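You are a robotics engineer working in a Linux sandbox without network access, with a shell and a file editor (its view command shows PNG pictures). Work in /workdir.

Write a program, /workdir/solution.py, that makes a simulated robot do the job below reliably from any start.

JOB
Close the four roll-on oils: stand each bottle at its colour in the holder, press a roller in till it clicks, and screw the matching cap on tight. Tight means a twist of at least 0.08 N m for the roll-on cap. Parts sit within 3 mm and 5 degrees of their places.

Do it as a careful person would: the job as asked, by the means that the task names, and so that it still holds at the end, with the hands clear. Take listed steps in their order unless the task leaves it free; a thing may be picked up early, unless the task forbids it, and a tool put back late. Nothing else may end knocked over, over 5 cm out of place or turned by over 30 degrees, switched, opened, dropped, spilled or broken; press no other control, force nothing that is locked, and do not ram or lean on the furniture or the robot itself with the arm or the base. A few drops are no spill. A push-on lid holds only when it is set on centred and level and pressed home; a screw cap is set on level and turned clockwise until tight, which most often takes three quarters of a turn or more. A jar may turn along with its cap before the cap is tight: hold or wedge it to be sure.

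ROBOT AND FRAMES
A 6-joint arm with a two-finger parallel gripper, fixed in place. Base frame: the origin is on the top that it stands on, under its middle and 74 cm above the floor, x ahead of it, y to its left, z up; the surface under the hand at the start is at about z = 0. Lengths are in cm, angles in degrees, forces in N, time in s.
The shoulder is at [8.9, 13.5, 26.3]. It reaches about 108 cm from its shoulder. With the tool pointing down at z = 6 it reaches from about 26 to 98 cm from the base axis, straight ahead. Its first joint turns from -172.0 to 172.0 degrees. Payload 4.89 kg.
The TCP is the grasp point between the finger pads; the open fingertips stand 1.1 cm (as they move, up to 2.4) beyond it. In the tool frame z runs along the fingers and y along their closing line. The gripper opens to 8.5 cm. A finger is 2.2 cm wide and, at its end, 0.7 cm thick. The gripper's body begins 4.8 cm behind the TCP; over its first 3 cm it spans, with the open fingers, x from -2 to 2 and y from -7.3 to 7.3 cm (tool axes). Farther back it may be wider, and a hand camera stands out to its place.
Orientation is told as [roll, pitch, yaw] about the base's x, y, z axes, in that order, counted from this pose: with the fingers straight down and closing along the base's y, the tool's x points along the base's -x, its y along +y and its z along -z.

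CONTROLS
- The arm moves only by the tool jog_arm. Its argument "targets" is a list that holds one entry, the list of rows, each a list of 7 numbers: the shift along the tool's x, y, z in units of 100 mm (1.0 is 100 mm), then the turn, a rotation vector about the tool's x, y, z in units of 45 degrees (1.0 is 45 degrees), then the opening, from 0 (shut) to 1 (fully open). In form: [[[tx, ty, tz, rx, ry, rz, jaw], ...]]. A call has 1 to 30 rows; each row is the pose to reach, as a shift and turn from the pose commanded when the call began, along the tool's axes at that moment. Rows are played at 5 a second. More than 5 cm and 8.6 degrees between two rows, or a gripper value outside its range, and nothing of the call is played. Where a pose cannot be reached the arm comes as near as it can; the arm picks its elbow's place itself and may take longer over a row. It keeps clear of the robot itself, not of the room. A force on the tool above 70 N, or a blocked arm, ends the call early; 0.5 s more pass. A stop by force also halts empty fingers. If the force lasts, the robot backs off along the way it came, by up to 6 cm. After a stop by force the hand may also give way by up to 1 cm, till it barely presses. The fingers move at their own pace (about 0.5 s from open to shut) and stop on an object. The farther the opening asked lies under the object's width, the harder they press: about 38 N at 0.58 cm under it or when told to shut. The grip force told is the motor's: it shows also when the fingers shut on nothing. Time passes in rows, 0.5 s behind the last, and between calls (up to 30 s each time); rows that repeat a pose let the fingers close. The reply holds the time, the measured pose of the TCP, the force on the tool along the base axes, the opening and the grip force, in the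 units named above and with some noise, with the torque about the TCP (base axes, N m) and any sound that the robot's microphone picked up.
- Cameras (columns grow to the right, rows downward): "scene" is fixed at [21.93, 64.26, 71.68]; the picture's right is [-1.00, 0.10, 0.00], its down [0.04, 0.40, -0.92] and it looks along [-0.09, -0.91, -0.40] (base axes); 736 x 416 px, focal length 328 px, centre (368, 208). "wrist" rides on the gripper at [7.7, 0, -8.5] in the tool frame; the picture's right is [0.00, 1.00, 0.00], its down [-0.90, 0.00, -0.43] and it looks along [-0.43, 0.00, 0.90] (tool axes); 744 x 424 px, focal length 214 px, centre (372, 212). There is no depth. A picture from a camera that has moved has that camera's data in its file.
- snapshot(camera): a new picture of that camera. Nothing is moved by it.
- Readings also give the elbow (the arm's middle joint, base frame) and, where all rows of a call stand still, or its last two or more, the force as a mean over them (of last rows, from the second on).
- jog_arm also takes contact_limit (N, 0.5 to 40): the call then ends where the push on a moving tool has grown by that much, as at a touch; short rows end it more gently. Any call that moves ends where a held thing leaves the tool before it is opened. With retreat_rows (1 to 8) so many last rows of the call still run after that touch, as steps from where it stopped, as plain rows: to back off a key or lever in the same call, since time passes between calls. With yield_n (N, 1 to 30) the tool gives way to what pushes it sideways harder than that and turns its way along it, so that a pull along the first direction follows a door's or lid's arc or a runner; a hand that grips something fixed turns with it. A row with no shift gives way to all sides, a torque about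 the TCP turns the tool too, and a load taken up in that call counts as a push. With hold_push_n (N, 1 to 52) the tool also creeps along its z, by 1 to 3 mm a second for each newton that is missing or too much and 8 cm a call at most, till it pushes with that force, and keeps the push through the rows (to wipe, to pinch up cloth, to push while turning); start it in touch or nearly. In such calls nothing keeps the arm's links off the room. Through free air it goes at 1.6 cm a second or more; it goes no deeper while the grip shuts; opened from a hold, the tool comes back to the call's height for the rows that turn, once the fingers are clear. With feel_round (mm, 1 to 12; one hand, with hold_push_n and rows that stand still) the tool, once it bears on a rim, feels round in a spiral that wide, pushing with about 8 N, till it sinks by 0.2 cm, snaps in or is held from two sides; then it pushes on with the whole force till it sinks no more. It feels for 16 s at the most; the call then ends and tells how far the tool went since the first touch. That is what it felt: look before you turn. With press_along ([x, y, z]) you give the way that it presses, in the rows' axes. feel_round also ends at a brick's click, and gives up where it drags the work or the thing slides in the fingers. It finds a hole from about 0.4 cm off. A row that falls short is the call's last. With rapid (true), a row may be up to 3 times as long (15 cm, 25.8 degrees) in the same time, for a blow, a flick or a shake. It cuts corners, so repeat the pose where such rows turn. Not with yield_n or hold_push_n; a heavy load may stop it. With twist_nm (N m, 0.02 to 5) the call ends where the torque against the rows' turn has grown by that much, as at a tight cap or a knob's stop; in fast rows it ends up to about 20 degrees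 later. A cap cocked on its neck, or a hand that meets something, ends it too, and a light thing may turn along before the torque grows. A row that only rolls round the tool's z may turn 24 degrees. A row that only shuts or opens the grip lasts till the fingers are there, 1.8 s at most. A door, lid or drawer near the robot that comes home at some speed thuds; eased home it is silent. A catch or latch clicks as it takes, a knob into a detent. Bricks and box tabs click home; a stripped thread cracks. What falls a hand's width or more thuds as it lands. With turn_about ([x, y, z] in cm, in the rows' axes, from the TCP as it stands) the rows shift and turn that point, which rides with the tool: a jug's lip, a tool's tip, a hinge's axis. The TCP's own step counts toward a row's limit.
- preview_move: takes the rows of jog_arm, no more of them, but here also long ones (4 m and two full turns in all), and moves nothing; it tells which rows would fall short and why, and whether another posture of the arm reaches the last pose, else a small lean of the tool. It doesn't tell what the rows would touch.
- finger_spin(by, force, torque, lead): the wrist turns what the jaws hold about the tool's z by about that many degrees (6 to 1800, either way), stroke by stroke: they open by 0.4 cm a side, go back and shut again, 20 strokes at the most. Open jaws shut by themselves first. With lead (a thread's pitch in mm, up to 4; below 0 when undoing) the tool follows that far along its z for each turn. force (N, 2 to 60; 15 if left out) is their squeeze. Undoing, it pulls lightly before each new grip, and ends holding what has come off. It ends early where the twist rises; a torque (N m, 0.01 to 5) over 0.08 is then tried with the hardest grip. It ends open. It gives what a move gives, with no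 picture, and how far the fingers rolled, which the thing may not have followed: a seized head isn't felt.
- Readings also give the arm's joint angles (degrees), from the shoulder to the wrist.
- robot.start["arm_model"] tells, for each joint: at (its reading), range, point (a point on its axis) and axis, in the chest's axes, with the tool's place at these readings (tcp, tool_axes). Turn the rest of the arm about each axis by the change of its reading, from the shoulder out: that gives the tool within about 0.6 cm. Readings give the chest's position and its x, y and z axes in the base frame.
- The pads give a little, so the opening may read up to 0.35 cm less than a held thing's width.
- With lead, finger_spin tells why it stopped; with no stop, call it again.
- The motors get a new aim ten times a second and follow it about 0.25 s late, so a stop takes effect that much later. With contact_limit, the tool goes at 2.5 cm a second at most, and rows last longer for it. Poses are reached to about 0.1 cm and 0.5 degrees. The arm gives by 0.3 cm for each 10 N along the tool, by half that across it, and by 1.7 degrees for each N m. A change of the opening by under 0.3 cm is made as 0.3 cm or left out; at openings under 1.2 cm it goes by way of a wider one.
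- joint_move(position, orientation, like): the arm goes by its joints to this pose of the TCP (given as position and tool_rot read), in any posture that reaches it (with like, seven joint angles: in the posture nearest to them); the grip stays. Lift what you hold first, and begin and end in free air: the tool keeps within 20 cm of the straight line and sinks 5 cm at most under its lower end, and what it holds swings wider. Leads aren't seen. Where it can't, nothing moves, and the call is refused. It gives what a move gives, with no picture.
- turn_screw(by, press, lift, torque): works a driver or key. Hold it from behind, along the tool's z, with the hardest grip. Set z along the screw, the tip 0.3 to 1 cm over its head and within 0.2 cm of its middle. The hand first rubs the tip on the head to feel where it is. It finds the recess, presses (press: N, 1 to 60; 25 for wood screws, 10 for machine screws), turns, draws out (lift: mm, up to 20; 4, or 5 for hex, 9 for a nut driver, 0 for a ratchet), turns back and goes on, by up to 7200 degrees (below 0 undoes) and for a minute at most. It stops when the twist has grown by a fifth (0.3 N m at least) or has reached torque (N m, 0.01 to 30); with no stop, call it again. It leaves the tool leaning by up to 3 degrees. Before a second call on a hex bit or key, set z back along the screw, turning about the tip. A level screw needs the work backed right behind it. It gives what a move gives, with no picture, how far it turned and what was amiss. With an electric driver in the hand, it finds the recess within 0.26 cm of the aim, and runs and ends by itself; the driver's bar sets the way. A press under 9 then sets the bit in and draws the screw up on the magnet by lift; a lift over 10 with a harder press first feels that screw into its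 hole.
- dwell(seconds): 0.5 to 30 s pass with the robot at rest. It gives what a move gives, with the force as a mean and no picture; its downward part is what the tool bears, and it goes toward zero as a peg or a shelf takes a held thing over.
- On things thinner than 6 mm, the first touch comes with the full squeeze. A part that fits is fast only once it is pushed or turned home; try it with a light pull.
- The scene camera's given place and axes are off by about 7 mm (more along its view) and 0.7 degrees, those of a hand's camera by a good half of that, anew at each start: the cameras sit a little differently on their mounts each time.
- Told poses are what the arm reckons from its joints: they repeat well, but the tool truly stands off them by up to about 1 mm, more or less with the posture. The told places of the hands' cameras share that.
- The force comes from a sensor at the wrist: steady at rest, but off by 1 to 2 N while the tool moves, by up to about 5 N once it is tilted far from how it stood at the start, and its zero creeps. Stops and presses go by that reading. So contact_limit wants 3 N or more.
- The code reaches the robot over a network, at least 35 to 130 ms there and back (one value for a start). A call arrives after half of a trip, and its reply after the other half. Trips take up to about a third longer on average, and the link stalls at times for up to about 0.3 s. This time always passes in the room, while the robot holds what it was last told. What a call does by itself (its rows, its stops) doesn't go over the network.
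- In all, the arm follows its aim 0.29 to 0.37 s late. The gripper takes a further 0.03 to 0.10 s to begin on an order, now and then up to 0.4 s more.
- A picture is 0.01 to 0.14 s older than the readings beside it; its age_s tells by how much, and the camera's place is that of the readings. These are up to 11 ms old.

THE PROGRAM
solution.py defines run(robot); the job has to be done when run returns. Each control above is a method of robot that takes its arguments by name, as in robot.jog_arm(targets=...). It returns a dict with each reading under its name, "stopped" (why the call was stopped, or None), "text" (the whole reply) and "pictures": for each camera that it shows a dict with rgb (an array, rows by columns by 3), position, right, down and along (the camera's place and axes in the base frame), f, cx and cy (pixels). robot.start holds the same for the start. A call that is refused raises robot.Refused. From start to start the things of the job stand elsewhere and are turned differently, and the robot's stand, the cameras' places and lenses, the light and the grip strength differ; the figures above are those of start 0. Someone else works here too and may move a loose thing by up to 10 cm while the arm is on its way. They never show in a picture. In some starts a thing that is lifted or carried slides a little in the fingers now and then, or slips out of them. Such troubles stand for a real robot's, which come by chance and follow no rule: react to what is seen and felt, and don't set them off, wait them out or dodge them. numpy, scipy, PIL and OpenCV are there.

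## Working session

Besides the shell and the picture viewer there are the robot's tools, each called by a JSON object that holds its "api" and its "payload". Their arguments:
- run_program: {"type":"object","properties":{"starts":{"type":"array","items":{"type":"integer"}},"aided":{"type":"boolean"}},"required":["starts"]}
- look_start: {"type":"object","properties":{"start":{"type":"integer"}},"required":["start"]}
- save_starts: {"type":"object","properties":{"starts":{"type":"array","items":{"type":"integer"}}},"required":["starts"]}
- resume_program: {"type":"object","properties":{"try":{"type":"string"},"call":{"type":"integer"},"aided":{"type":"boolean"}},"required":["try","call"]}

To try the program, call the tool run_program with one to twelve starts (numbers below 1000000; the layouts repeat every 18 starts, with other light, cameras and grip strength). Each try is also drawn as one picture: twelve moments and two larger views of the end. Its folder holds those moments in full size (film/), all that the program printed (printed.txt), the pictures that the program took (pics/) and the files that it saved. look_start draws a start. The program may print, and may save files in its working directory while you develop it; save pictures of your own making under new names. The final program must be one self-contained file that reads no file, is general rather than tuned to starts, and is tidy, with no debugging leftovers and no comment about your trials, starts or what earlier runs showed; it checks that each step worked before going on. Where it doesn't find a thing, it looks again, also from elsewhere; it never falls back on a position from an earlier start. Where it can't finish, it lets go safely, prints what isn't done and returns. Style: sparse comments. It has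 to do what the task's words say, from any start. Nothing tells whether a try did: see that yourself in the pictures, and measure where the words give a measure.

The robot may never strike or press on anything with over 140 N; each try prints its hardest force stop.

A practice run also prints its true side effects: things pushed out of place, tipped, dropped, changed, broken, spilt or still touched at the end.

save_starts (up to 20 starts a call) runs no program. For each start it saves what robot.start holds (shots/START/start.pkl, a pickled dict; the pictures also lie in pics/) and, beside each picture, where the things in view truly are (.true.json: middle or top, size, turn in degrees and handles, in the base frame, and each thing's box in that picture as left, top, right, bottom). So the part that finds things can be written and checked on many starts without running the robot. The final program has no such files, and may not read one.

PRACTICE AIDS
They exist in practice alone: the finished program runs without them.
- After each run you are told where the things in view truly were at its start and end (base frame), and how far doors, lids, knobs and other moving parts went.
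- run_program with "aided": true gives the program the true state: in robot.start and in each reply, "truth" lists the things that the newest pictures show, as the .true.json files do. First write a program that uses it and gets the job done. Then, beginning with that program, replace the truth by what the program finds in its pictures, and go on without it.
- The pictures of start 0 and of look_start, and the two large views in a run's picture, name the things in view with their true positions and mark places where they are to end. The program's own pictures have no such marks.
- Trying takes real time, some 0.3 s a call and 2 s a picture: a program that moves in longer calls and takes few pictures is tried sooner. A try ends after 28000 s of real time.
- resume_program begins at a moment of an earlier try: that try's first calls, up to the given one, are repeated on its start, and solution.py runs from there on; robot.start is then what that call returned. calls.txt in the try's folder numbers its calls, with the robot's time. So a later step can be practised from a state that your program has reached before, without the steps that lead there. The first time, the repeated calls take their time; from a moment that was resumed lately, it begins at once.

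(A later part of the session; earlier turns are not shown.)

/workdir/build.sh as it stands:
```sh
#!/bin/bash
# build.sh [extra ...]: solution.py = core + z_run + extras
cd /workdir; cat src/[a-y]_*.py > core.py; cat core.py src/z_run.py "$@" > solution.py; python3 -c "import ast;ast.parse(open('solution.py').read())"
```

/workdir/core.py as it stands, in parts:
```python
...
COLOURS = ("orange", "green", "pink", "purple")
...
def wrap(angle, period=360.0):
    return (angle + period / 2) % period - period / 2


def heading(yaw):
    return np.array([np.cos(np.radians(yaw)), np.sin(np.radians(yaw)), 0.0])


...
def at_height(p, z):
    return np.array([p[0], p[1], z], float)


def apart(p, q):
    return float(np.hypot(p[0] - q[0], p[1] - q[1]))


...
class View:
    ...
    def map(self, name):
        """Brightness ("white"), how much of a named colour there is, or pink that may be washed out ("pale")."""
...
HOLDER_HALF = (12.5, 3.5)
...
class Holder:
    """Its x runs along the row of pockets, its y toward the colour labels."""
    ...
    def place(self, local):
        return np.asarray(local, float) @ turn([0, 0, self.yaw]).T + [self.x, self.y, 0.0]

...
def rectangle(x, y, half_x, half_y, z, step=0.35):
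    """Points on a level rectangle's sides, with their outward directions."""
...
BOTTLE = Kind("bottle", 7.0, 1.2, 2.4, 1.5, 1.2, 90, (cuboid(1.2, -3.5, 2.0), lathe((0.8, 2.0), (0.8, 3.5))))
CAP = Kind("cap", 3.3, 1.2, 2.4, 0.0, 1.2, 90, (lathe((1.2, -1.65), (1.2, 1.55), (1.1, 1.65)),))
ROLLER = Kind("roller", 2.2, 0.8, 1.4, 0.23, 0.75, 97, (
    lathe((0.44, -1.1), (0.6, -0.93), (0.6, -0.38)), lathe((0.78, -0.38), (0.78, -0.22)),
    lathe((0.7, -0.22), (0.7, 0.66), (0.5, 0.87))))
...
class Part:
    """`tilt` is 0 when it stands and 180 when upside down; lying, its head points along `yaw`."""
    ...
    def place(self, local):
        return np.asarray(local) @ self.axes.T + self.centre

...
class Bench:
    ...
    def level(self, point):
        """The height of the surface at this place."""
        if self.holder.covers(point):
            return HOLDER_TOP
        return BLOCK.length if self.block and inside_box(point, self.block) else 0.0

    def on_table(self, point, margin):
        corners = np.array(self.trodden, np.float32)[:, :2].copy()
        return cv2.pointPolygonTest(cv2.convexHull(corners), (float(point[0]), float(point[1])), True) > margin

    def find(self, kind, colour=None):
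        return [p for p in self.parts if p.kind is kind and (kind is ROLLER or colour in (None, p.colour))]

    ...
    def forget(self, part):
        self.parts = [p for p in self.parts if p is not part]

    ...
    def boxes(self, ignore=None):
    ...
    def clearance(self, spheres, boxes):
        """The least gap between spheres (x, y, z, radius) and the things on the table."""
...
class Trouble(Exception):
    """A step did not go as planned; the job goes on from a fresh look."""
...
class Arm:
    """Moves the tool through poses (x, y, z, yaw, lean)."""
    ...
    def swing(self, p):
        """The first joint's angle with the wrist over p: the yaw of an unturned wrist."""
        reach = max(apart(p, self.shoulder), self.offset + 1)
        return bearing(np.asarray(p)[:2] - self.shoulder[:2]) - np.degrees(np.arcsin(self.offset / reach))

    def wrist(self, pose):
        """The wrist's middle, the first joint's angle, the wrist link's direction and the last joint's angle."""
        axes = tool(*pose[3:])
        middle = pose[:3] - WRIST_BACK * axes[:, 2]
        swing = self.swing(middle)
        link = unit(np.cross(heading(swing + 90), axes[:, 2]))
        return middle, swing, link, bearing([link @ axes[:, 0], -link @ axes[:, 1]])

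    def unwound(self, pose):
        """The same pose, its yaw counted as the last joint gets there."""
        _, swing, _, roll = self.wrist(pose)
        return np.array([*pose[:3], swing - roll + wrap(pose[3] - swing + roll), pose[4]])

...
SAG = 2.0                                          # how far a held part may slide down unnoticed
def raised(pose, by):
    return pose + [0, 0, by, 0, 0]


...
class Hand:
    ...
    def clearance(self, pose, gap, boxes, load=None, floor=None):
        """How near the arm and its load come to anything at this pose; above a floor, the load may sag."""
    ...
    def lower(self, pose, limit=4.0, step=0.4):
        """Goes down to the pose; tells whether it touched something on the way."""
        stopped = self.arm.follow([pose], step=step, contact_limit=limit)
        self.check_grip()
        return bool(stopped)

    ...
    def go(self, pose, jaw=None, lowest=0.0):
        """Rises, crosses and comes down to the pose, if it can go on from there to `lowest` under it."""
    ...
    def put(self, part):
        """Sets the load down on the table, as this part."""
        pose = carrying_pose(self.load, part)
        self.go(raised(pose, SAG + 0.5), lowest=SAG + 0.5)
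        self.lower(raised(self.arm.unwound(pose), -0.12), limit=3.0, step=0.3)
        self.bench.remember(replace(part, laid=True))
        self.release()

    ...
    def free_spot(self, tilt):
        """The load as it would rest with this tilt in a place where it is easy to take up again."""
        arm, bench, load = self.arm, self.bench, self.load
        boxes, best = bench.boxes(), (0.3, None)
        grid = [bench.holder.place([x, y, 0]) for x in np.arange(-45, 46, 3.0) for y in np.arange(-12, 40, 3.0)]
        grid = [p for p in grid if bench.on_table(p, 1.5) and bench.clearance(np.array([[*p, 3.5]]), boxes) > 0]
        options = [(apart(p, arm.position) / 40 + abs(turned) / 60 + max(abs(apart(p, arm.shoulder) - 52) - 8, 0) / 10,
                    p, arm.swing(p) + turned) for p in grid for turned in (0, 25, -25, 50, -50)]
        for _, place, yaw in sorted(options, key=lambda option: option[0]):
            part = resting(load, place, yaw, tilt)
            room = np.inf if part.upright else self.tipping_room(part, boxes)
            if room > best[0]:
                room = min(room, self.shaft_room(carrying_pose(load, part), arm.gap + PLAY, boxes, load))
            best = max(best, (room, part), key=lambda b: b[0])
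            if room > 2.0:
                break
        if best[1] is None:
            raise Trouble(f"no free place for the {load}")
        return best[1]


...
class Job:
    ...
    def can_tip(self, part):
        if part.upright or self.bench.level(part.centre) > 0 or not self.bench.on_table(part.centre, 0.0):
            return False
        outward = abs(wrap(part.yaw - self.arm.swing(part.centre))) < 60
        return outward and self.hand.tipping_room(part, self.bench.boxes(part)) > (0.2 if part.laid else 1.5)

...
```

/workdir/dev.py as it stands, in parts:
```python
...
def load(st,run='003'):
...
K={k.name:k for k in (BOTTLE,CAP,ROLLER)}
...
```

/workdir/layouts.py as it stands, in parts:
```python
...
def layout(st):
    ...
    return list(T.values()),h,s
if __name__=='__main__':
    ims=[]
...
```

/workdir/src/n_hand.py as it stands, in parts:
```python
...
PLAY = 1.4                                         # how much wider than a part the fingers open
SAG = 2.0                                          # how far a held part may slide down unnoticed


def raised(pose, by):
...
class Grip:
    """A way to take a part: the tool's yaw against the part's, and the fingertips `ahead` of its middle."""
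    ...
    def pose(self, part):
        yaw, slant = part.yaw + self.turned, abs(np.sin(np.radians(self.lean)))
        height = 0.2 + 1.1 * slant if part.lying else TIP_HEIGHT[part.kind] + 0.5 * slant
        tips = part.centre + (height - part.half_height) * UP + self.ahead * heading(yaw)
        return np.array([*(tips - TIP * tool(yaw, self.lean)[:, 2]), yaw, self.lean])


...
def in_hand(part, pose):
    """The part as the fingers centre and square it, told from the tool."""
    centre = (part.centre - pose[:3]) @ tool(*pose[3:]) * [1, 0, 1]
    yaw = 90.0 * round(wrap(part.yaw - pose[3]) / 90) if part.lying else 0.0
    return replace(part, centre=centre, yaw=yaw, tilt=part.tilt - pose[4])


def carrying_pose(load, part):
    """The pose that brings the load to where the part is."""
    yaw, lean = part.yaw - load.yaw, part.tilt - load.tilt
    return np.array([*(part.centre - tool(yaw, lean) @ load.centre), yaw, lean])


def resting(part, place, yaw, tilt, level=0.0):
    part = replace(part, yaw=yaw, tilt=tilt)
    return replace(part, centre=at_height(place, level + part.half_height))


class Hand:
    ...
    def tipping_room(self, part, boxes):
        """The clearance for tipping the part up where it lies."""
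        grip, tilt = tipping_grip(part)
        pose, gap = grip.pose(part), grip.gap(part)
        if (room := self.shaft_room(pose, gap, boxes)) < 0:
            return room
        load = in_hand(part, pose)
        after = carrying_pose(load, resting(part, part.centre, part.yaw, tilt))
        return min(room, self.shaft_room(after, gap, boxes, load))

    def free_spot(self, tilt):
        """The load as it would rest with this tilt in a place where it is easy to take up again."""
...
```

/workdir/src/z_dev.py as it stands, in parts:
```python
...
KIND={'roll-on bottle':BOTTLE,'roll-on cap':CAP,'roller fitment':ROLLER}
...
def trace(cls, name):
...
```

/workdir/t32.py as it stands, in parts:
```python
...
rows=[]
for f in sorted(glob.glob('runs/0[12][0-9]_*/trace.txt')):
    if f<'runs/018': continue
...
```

```bash
cd /workdir && python3 - <<'E'
def sub(f,a,b):
    s=open(f).read(); assert s.count(a)==1,(f,a,s.count(a)); open(f,'w').write(s.replace(a,b))
sub('src/n_hand.py','''        after = carrying_pose(load, resting(part, part.centre, part.yaw, tilt))
''','''        after = carrying_pose(load, resting(part, part.centre, part.yaw, tilt))
        if apart(self.arm.wrist(after)[0], self.arm.shoulder) < FOLDED:
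            return -np.inf
''')
sub('src/n_hand.py','''SAG = 2.0                                          # how far a held part may slide down unnoticed
''','''SAG = 2.0                                          # how far a held part may slide down unnoticed
FOLDED = 31.0                                      # a leaning wrist nearer the shoulder may meet the robot's body
''')
E
./build.sh; python3 t12.py 2>&1 | grep -v "^     " | cut -c1-170; python3 t12.py 2>&1 | grep -c "no free"; cat > t33.py <<'E'
from layouts import *
class R: pass
for st in range(18):
    if st==9: continue
    T,h,s=layout(st)
    if st==4: h.x+=6.2
    r=R(); r.start=s; arm=Arm(r); job=Job(arm,h); b=job.bench; hand=job.hand
    b.card=(h.place([0,-15,0]),h.yaw)
    for t in T:
        if t['name'] in KIND:
            k=KIND[t['name']]; b.parts.append(Part(k,COLOURS[len(b.find(k))%4] if k is not ROLLER else 'white',np.array(t['centre'],float),t['yaw'],t['tilt']))
    b.block=(*h.place([-24.5,-3.5,0])[:2],h.yaw,5.5,5.5,1.8)
    b.trodden += [p.centre for p in b.parts] + list(h.place(rectangle(0, 0, *HOLDER_HALF, 0)[0]))
    o=[]
    for k in (BOTTLE,ROLLER,CAP):
        p=replace(b.find(k)[0],yaw=0,tilt=k.lying_tilt); b.forget(b.find(k)[0]); p.centre=at_height(p.centre,k.lying_height); arm.position=p.centre; hand.load=in_hand(p,Grip().pose(p))
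        try: arm.gap=k.width; t0=time.time(); q=hand.free_spot(k.lying_tilt); pl,y=q.centre,q.yaw; o.append('| %s %s %.0f room %.1f t%.1f'%(k.name,pl[:2].round(),wrap(y-arm.swing(pl)),hand.tipping_room(q,b.boxes()),time.time()-t0))
        except Trouble as e: o.append(str(e))
        for p in b.find(k): b.forget(p)
        b.done[k]=set(COLOURS)
    print(st,*o)
E
python3 t33.py
```

```text
0 card 1.0 1.0 1.0 1.0 | [ 66. -20.] 0 | [ 63. -14.] -50 | [ 66. -20.] 0 | [ 66. -17.] -50 t 1.9 0.7
1 card 1.0 1.0 0.9 1.0 | [ 64. -29.] 0 | [ 61. -35.] 50 | [ 61. -23.] 0 | [ 61. -23.] -50 t 2.3 0.5
2 card 1.0 1.0 1.0 1.0 | [ 59. -13.] 0 | [ 62. -16.] 25 | [ 53. -10.] 0 | [ 53. -10.] 25 t 2.7 0.4
3 card 1.0 1.0 1.0 1.0 
4 card 1.0 1.0 1.0 0.9 | [ 26. -23.] -50 | [ 26. -23.] -50 | [ 26. -26.] -50 | [ 26. -26.] -50 t 2.3 1.4
5 card 1.0 1.0 1.0 1.0 
6 card 1.0 1.0 1.0 1.0 | [55. -6.] 50 | [55. -6.] 50 | [58. -9.] 25 | [58. -9.] 25 t 1.9 0.7
7 card 1.0 1.0 1.0 1.0 | [ 68. -13.] -25 | [ 68. -13.] -25 | [ 65. -13.] 0 | [ 68. -13.] -25 t 2.3 0.5
8 card 1.0 1.0 0.9 1.0 
10 card 1.0 1.0 1.0 1.0 | [ 56. -11.] 50 | [ 56. -11.] 50 | [ 56. -11.] 50 | [ 56. -11.] 50 t 2.2 0.7
11 card 1.0 1.0 1.0 1.0 
12 card 1.0 1.0 1.0 1.0 
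13 card 1.0 1.0 1.0 1.0 | [ 35. -62.] -50 | [ 35. -62.] -50 | [ 35. -62.] -50 | [ 35. -62.] -50 t 2.0 0.8
14 card 1.0 1.0 1.0 1.0 
15 card 1.0 1.0 1.0 1.0 | [ 68. -17.] 0 | [ 73. -20.] -50 | [ 68. -17.] 0 | [41. -5.] -50 t 1.5 0.7
16 card 1.0 1.0 1.0 1.0 
17 card 1.0 1.0 1.0 1.0 
0
0 | bottle [51.  1.] 50 room 1.7 t0.2 | roller [ 66. -20.] 0 room 1.7 t0.2 | cap [ 66. -20.] 0 room 2.1 t0.1
1 | bottle [ 61. -23.] 25 room 2.3 t0.1 | roller [ 64. -29.] 0 room 2.7 t0.1 | cap [ 61. -23.] 0 room 2.5 t0.1
2 | bottle [56. -1.] 0 room 2.0 t0.1 | roller [ 59. -13.] 0 room 2.7 t0.1 | cap [ 50. -10.] 0 room 2.3 t0.0
3 | bottle [ 47. -38.] 50 room 1.1 t0.4 | roller [ 62. -38.] 50 room 1.7 t0.3 | cap [38. -5.] -50 room 2.2 t0.3
4 | bottle [50. -5.] 50 room 2.7 t0.1 | roller [ 65. -17.] 25 room 1.6 t0.3 | cap [ 68. -17.] 0 room 1.8 t0.4
5 | bottle [67.  0.] 0 room 3.8 t0.0 | roller [61.  3.] 0 room 3.4 t0.1 | cap [52.  0.] 0 room 4.5 t0.0
6 | bottle [55. -6.] 25 room 1.9 t0.2 | roller [58. -9.] 50 room 1.8 t0.2 | cap [58. -9.] 50 room 2.4 t0.1
7 | bottle [ 65. -13.] 0 room 3.1 t0.0 | roller [ 68. -13.] -25 room 3.9 t0.1 | cap [ 65. -13.] 0 room 2.3 t0.1
8 | bottle [ 52. -11.] -50 room 2.3 t0.2 | roller [37.  1.] -50 room 2.1 t0.3 | cap [55. -5.] 25 room 2.1 t0.1
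10 | bottle [ 59. -17.] 0 room 2.1 t0.0 | roller [ 56. -11.] 50 room 1.6 t0.3 | cap [ 53. -14.] 0 room 2.8 t0.0
11 | bottle [61. -5.] 50 room 1.9 t0.4 | roller [ 67. -17.] 25 room 2.0 t0.4 | cap [ 49. -17.] 50 room 2.3 t0.2
12 | bottle [ 33. -14.] -50 room 2.3 t0.2 | roller [ 48. -11.] 50 room 1.6 t0.3 | cap [ 48. -11.] 50 room 2.3 t0.1
13 | bottle [ 32. -59.] 0 room 2.8 t0.1 | roller [ 32. -59.] 0 room 2.1 t0.1 | cap [ 35. -32.] -50 room 2.0 t0.1
14 | bottle [65. -3.] 0 room 3.4 t0.0 | roller [62. -3.] 0 room 2.2 t0.1 | cap [53.  0.] 0 room 4.9 t0.1
15 | bottle [ 44. -11.] -50 room 2.2 t0.2 | roller [ 68. -17.] 0 room 1.9 t0.3 | cap [ 65. -14.] -25 room 2.0 t0.1
16 | bottle [64.  4.] 0 room 3.5 t0.1 | roller [55.  4.] 0 room 3.6 t0.1 | cap [52.  4.] 0 room 2.9 t0.1
17 | bottle [ 31. -68.] -50 room 1.3 t0.1 | roller [ 36. -41.] -25 room 0.7 t0.1 | cap [ 33. -44.] -25 room 1.9 t0.2
```

```bash
cd /workdir && cat > t34.py <<'E'
from layouts import *
import re
from multiprocessing import Pool
class R: pass
def from_trace(d):
    L=open(d+'/trace.txt').read().replace('np.float64','').split('\n')
    i=[n for n,l in enumerate(L) if 'Holder(' in l][0]
    x,y,yaw=map(float,re.match(r'.*x=\((\S+)\), y=\((\S+)\), yaw=\((\S+)\),',L[i]).groups())
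    rest=L[i].split('] ',1)[1]; card,block=eval('['+rest.replace(')) (',')), (').replace('array','np.array')+']')
    P=[]
    for l in L[i+1:]:
        m=re.match(r'  (?:(\w+) )?(roller|cap|bottle)\[(\S+) (\S+) (\S+)\] y(\S+) t(\S+)',l)
        if not m: break
        P.append(Part(K[m[2]],m[1] or 'white',np.array([float(m[j]) for j in (3,4,5)]),float(m[6]),float(m[7])))
    return Holder(x,y,yaw,COLOURS),card,block,P
def one(d):
    st=int(d.split('start')[1])%18; rng=np.random.default_rng(0); out=[]
    for n in range(12):
        h,card,block,P=from_trace(d)
        r=R(); r.start=pickle.load(open(f'shots/{st if st!=9 else 0}/start.pkl','rb')); arm=Arm(r); job=Job(arm,h); b=job.bench; hand=job.hand
        b.card,b.block,b.parts=card,block,P
        b.trodden += [p.centre for p in b.parts] + list(h.place(rectangle(0, 0, *HOLDER_HALF, 0)[0]))
        for p in b.find(BOTTLE): b.forget(p)
        b.done[BOTTLE]=set(COLOURS)
        if n:
            q=b.parts[rng.integers(len(b.parts))]; q.centre=q.centre+rng.uniform(4,10)*heading(rng.uniform(0,360))
        p=b.find(ROLLER)[n%4]; b.forget(p); p=resting(p,p.centre,0,97); arm.position=p.centre; hand.load=in_hand(p,Grip().pose(p)); arm.gap=1.5
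        try: q=hand.free_spot(97); out.append(hand.tipping_room(q,b.boxes()))
        except Trouble: out.append(-1)
    return st,np.round(out,1),r.start['position']
if __name__=='__main__':
    D={int(d.split('start')[1])%18:d for d in sorted(glob.glob('runs/02[23]_*'))}
    with Pool(2) as Pl:
        for r in Pl.map(one,[D[k] for k in sorted(D)]): print(*r)
E
python3 t34.py; python3 - <<'E'
import cv2,numpy as np
ims=[cv2.imread(f'/workdir/runs/{d}/film/00_0s.png') for d in ('022_start107','022_start103','023_start111','022_start108')]
ims=[cv2.resize(i,(690,390)) for i in ims]
cv2.imwrite('/workdir/tmp/a.png',np.vstack([np.hstack(ims[:2]),np.hstack(ims[2:])]))
E
```

```text
0 [1.8 1.8 1.8 1.8 1.8 1.5 1.8 1.8 2.3 1.8 2.  1.8] [52.31, 3.83, 33.81]
1 [2.1 2.1 2.1 2.1 2.1 1.8 2.1 2.1 2.1 2.1 2.  2.1] [44.15, -18.78, 34.08]
2 [2.7 3.7 2.7 3.7 2.7 2.9 2.7 3.7 2.7 3.7 2.  3.7] [51.11, 13.22, 31.53]
3 [1.7 1.7 1.7 1.7 1.7 1.7 1.7 1.7 1.7 1.7 1.7 1.7] [44.47, -1.49, 25.51]
4 [2.1 2.1 2.1 2.1 2.1 2.2 2.1 2.1 2.3 2.1 3.7 2.1] [64.43, -2.64, 28.58]
5 [2.2 2.2 2.2 2.2 2.2 2.2 2.2 2.2 2.2 2.2 2.2 2.2] [58.92, 21.41, 27.27]
6 [0.9 0.9 0.9 1.9 0.9 0.9 0.9 1.9 1.4 0.9 1.5 1.9] [54.77, -2.77, 24.74]
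7 [2.1 2.1 2.1 2.1 2.1 2.1 2.1 2.1 2.6 2.1 2.1 2.1] [47.3, -0.79, 34.38]
8 [2.1 2.1 2.1 2.1 2.1 3.5 2.1 2.1 2.1 2.3 2.1 2.1] [45.78, 9.37, 34.46]
9 [2.1 2.1 2.1 2.1 2.1 2.1 2.1 2.1 2.1 2.1 2.7 2.1] [52.31, 3.83, 33.81]
10 [1.6 2.1 2.1 2.1 1.6 2.1 1.6 1.6 2.4 2.9 2.6 1.6] [32.34, -41.8, 24.91]
11 [1.8 2.1 1.8 1.8 1.8 1.8 1.8 2.  2.4 1.8 2.8 2.7] [60.46, 0.39, 25.78]
12 [1.8 1.8 1.8 1.8 1.4 1.8 1.8 1.8 1.8 1.8 2.1 1.8] [27.71, -37.34, 28.46]
13 [2.  2.  2.  2.  2.  2.  2.  2.  2.1 2.  2.5 2. ] [27.92, -43.97, 25.48]
14 [2.1 2.1 2.1 2.1 2.1 2.1 2.1 2.1 2.2 2.1 2.1 2.1] [45.07, 15.7, 26.66]
15 [2.1 2.1 2.1 2.1 2.1 2.9 2.1 2.1 1.8 2.9 2.1 2.1] [51.3, -19.27, 24.77]
16 [3.4 3.4 3.4 3.4 3.4 2.1 3.4 3.4 2.6 3.4 3.4 3.4] [46.46, 24.84, 30.83]
17 [0.5 0.7 0.5 0.5 0.5 0.5 0.5 0.5 1.7 0.9 0.7 0.5] [14.77, -56.26, 33.61]
```

View /workdir/tmp/a.png

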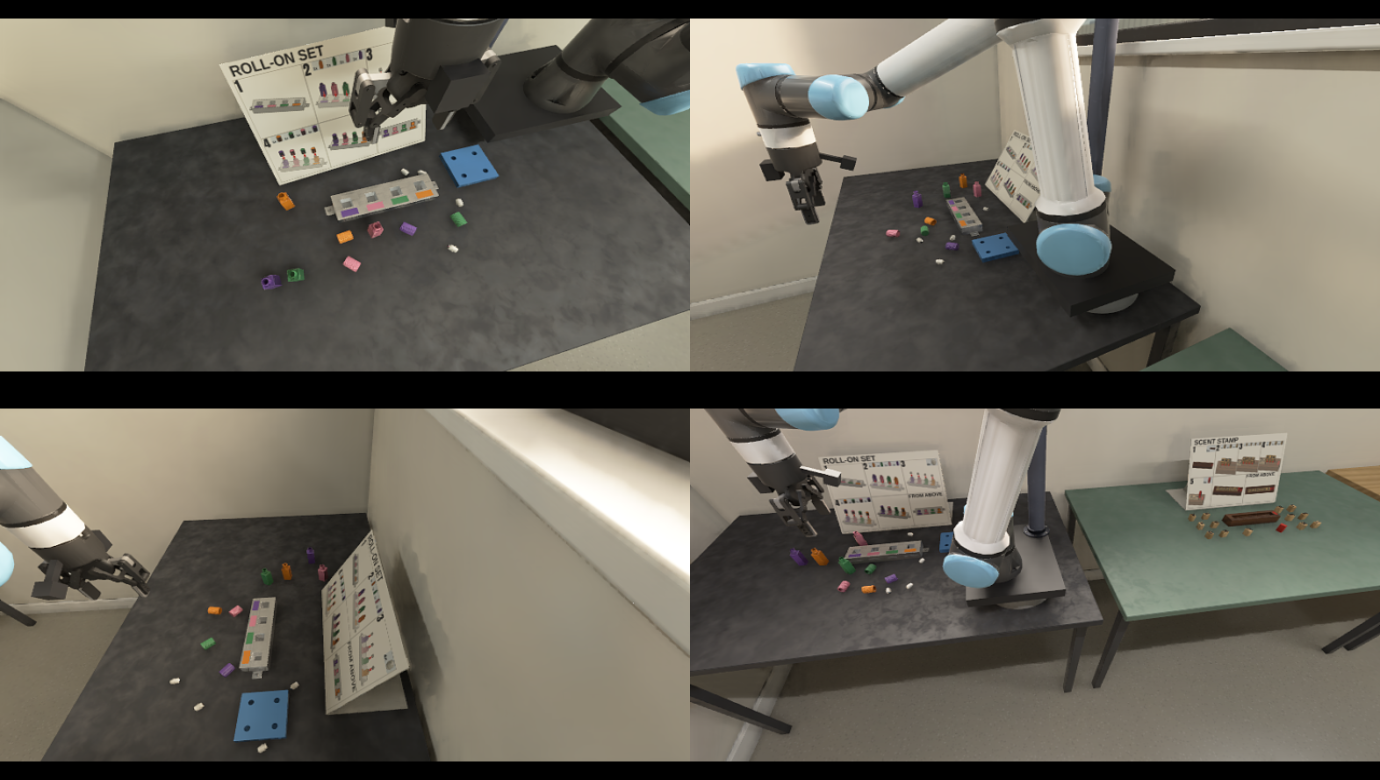

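```bash
cd /workdir && python3 - <<'E'
def sub(f,a,b):
    s=open(f).read(); assert s.count(a)==1,(f,a,s.count(a)); open(f,'w').write(s.replace(a,b))
sub('src/e_bench.py','''    def on_table(self, point, margin):
        corners = np.array(self.trodden, np.float32)[:, :2].copy()
        return cv2.pointPolygonTest(cv2.convexHull(corners), (float(point[0]), float(point[1])), True) > margin
''','''    def beyond(self, point):
        """How far the place lies outside the area that is known to be table; below 0 inside it."""
        corners = np.array(self.trodden, np.float32)[:, :2].copy()
        return -cv2.pointPolygonTest(cv2.convexHull(corners), (float(point[0]), float(point[1])), True)
''')
sub('src/n_hand.py','''FOLDED = 31.0 ''','''BORDER = 4.0                                       # how far outside the known table a part may be tried
FOLDED = 31.0 ''')
sub('src/n_hand.py','''        pose = carrying_pose(self.load, part)
        self.go(raised(pose, SAG + 0.5), lowest=SAG + 0.5)
        self.lower(raised(self.arm.unwound(pose), -0.12), limit=3.0, step=0.3)
''','''        pose = self.arm.unwound(carrying_pose(self.load, part))
        self.go(raised(pose, SAG + 0.5), lowest=SAG + 0.5)
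        if not any(self.lower(raised(pose, -depth), 3.0, step) for depth, step in ((0.12, 0.3), (1.0, 0.1))):
            self.barred.append(pose)
            raise Trouble(f"no table under the {part}")
''')
sub('src/n_hand.py','''        grid = [p for p in grid if bench.on_table(p, 1.5) and bench.clearance(np.array([[*p, 3.5]]), boxes) > 0]
        options = [(apart(p, arm.position) / 40 + abs(turned) / 60 + max(abs(apart(p, arm.shoulder) - 52) - 8, 0) / 10,
                    p, arm.swing(p) + turned) for p in grid for turned in (0, 25, -25, 50, -50)]
''','''        grid = [p for p in grid if bench.beyond(p) < BORDER and bench.clearance(np.array([[*p, 3.5]]), boxes) > 0]
        costs = [apart(p, arm.position) / 40 + max(bench.beyond(p) + 1.5, 0) / 4
                 + max(abs(apart(p, arm.shoulder) - 52) - 8, 0) / 10 for p in grid]
        options = [(cost + abs(turned) / 60, p, arm.swing(p) + turned)
                   for cost, p in zip(costs, grid) for turned in (0, 25, -25, 50, -50)]
''')
sub('src/o_job.py','''self.bench.level(part.centre) > 0 or not self.bench.on_table(part.centre, 0.0):''','''self.bench.level(part.centre) > 0 or self.bench.beyond(part.centre) > BORDER + 1:''')
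E
./build.sh; grep -n on_table core.py; sed -i 's/out.append(hand.tipping_room(q,b.boxes()))/out.append(hand.tipping_room(q,b.boxes())); far.append(h.local(q.centre)[:2])/; s/out=\[\]$/out=[]; far=[]/; s/r.start\[.position.\]$/np.min(far,0).round(),np.max(far,0).round()/' t34.py; python3 t34.py; python3 - <<'E'
import glob,re
n=c=0
for f in glob.glob('/workdir/runs/02[23]_*/trace.txt'):
    L=open(f).read().split('\n')
    for i,l in enumerate(L):
        if '> put' in l: n+=1; c+= "'contact_limit': 3.0" in L[i+1]
print(n,c)
E
```

```text
0 [3.5 2.2 2.2 3.5 3.5 3.6 2.2 3.5 3.5 2.2 2.2 3.5] [ 9. 12.] [18. 27.]
1 [2.1 2.1 2.1 2.1 2.1 2.3 2.1 2.1 2.1 2.1 2.1 2.1] [15.  6.] [24. 15.]
2 [2.7 3.7 2.7 3.7 2.7 2.9 2.7 3.7 2.7 3.7 2.  3.7] [ 3. 12.] [12. 21.]
3 [2.4 3.3 2.4 3.3 2.4 3.3 2.4 2.4 2.4 3.3 2.7 2.4] [-0. 21.] [ 3. 24.]
4 [2.6 2.1 2.6 2.6 2.6 2.2 2.6 2.6 2.3 2.1 3.7 2.6] [6. 6.] [21. 27.]
5 [2.2 2.2 2.2 2.2 2.2 2.2 2.2 2.2 2.2 2.2 2.2 2.2] [ 3. 24.] [ 3. 24.]
6 [2.4 2.7 2.6 4.2 2.4 2.6 3.1 4.2 2.4 2.4 2.6 4.2] [-3. 21.] [-0. 24.]
7 [2.1 2.1 2.1 2.1 2.1 2.1 2.1 2.1 2.6 2.1 2.1 2.1] [ 3. 15.] [15. 24.]
8 [2.2 2.1 2.2 2.1 2.2 2.1 2.2 2.1 2.2 2.3 2.2 2.1] [ 3. 27.] [ 6. 30.]
9 [2.1 2.1 2.1 2.1 2.1 2.1 2.1 2.1 2.1 2.1 2.7 2.1] [ 0. 21.] [ 3. 21.]
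10 [2.5 2.1 2.1 2.1 2.5 2.1 2.5 2.5 3.  2.9 2.6 2.5] [ 3. 18.] [ 9. 21.]
11 [2.2 2.2 2.2 2.2 2.2 2.2 2.2 2.  2.1 2.2 2.8 2.2] [ 0. 12.] [ 6. 30.]
12 [2.9 2.9 2.9 3.6 2.2 2.1 2.9 3.6 2.9 2.9 2.1 3.6] [-6. 12.] [15. 24.]
13 [2.  2.  2.  2.  2.  2.3 2.  2.  2.1 2.  2.5 2. ] [3. 9.] [15. 18.]
14 [2.1 2.1 2.1 2.1 2.1 2.1 2.1 2.1 2.2 2.1 2.1 2.1] [-0. 21.] [ 0. 24.]
15 [2.1 2.1 2.1 2.1 2.1 2.9 2.1 2.1 2.1 2.1 2.1 2.1] [-18.  12.] [12. 21.]
16 [3.4 3.4 3.4 3.4 3.4 2.1 3.4 3.4 2.6 3.4 3.4 3.4] [-0. 24.] [ 3. 27.]
17 [2.2 2.1 1.6 1.2 2.2 1.7 2.2 2.2 2.5 2.6 2.2 2.2] [-9. 18.] [ 3. 18.]
424 324
```

```bash
cd /workdir && rm -rf src_v4 && cp -r src src_v4 && ./build.sh src/z_dev.py
```

```text
(no output)
```

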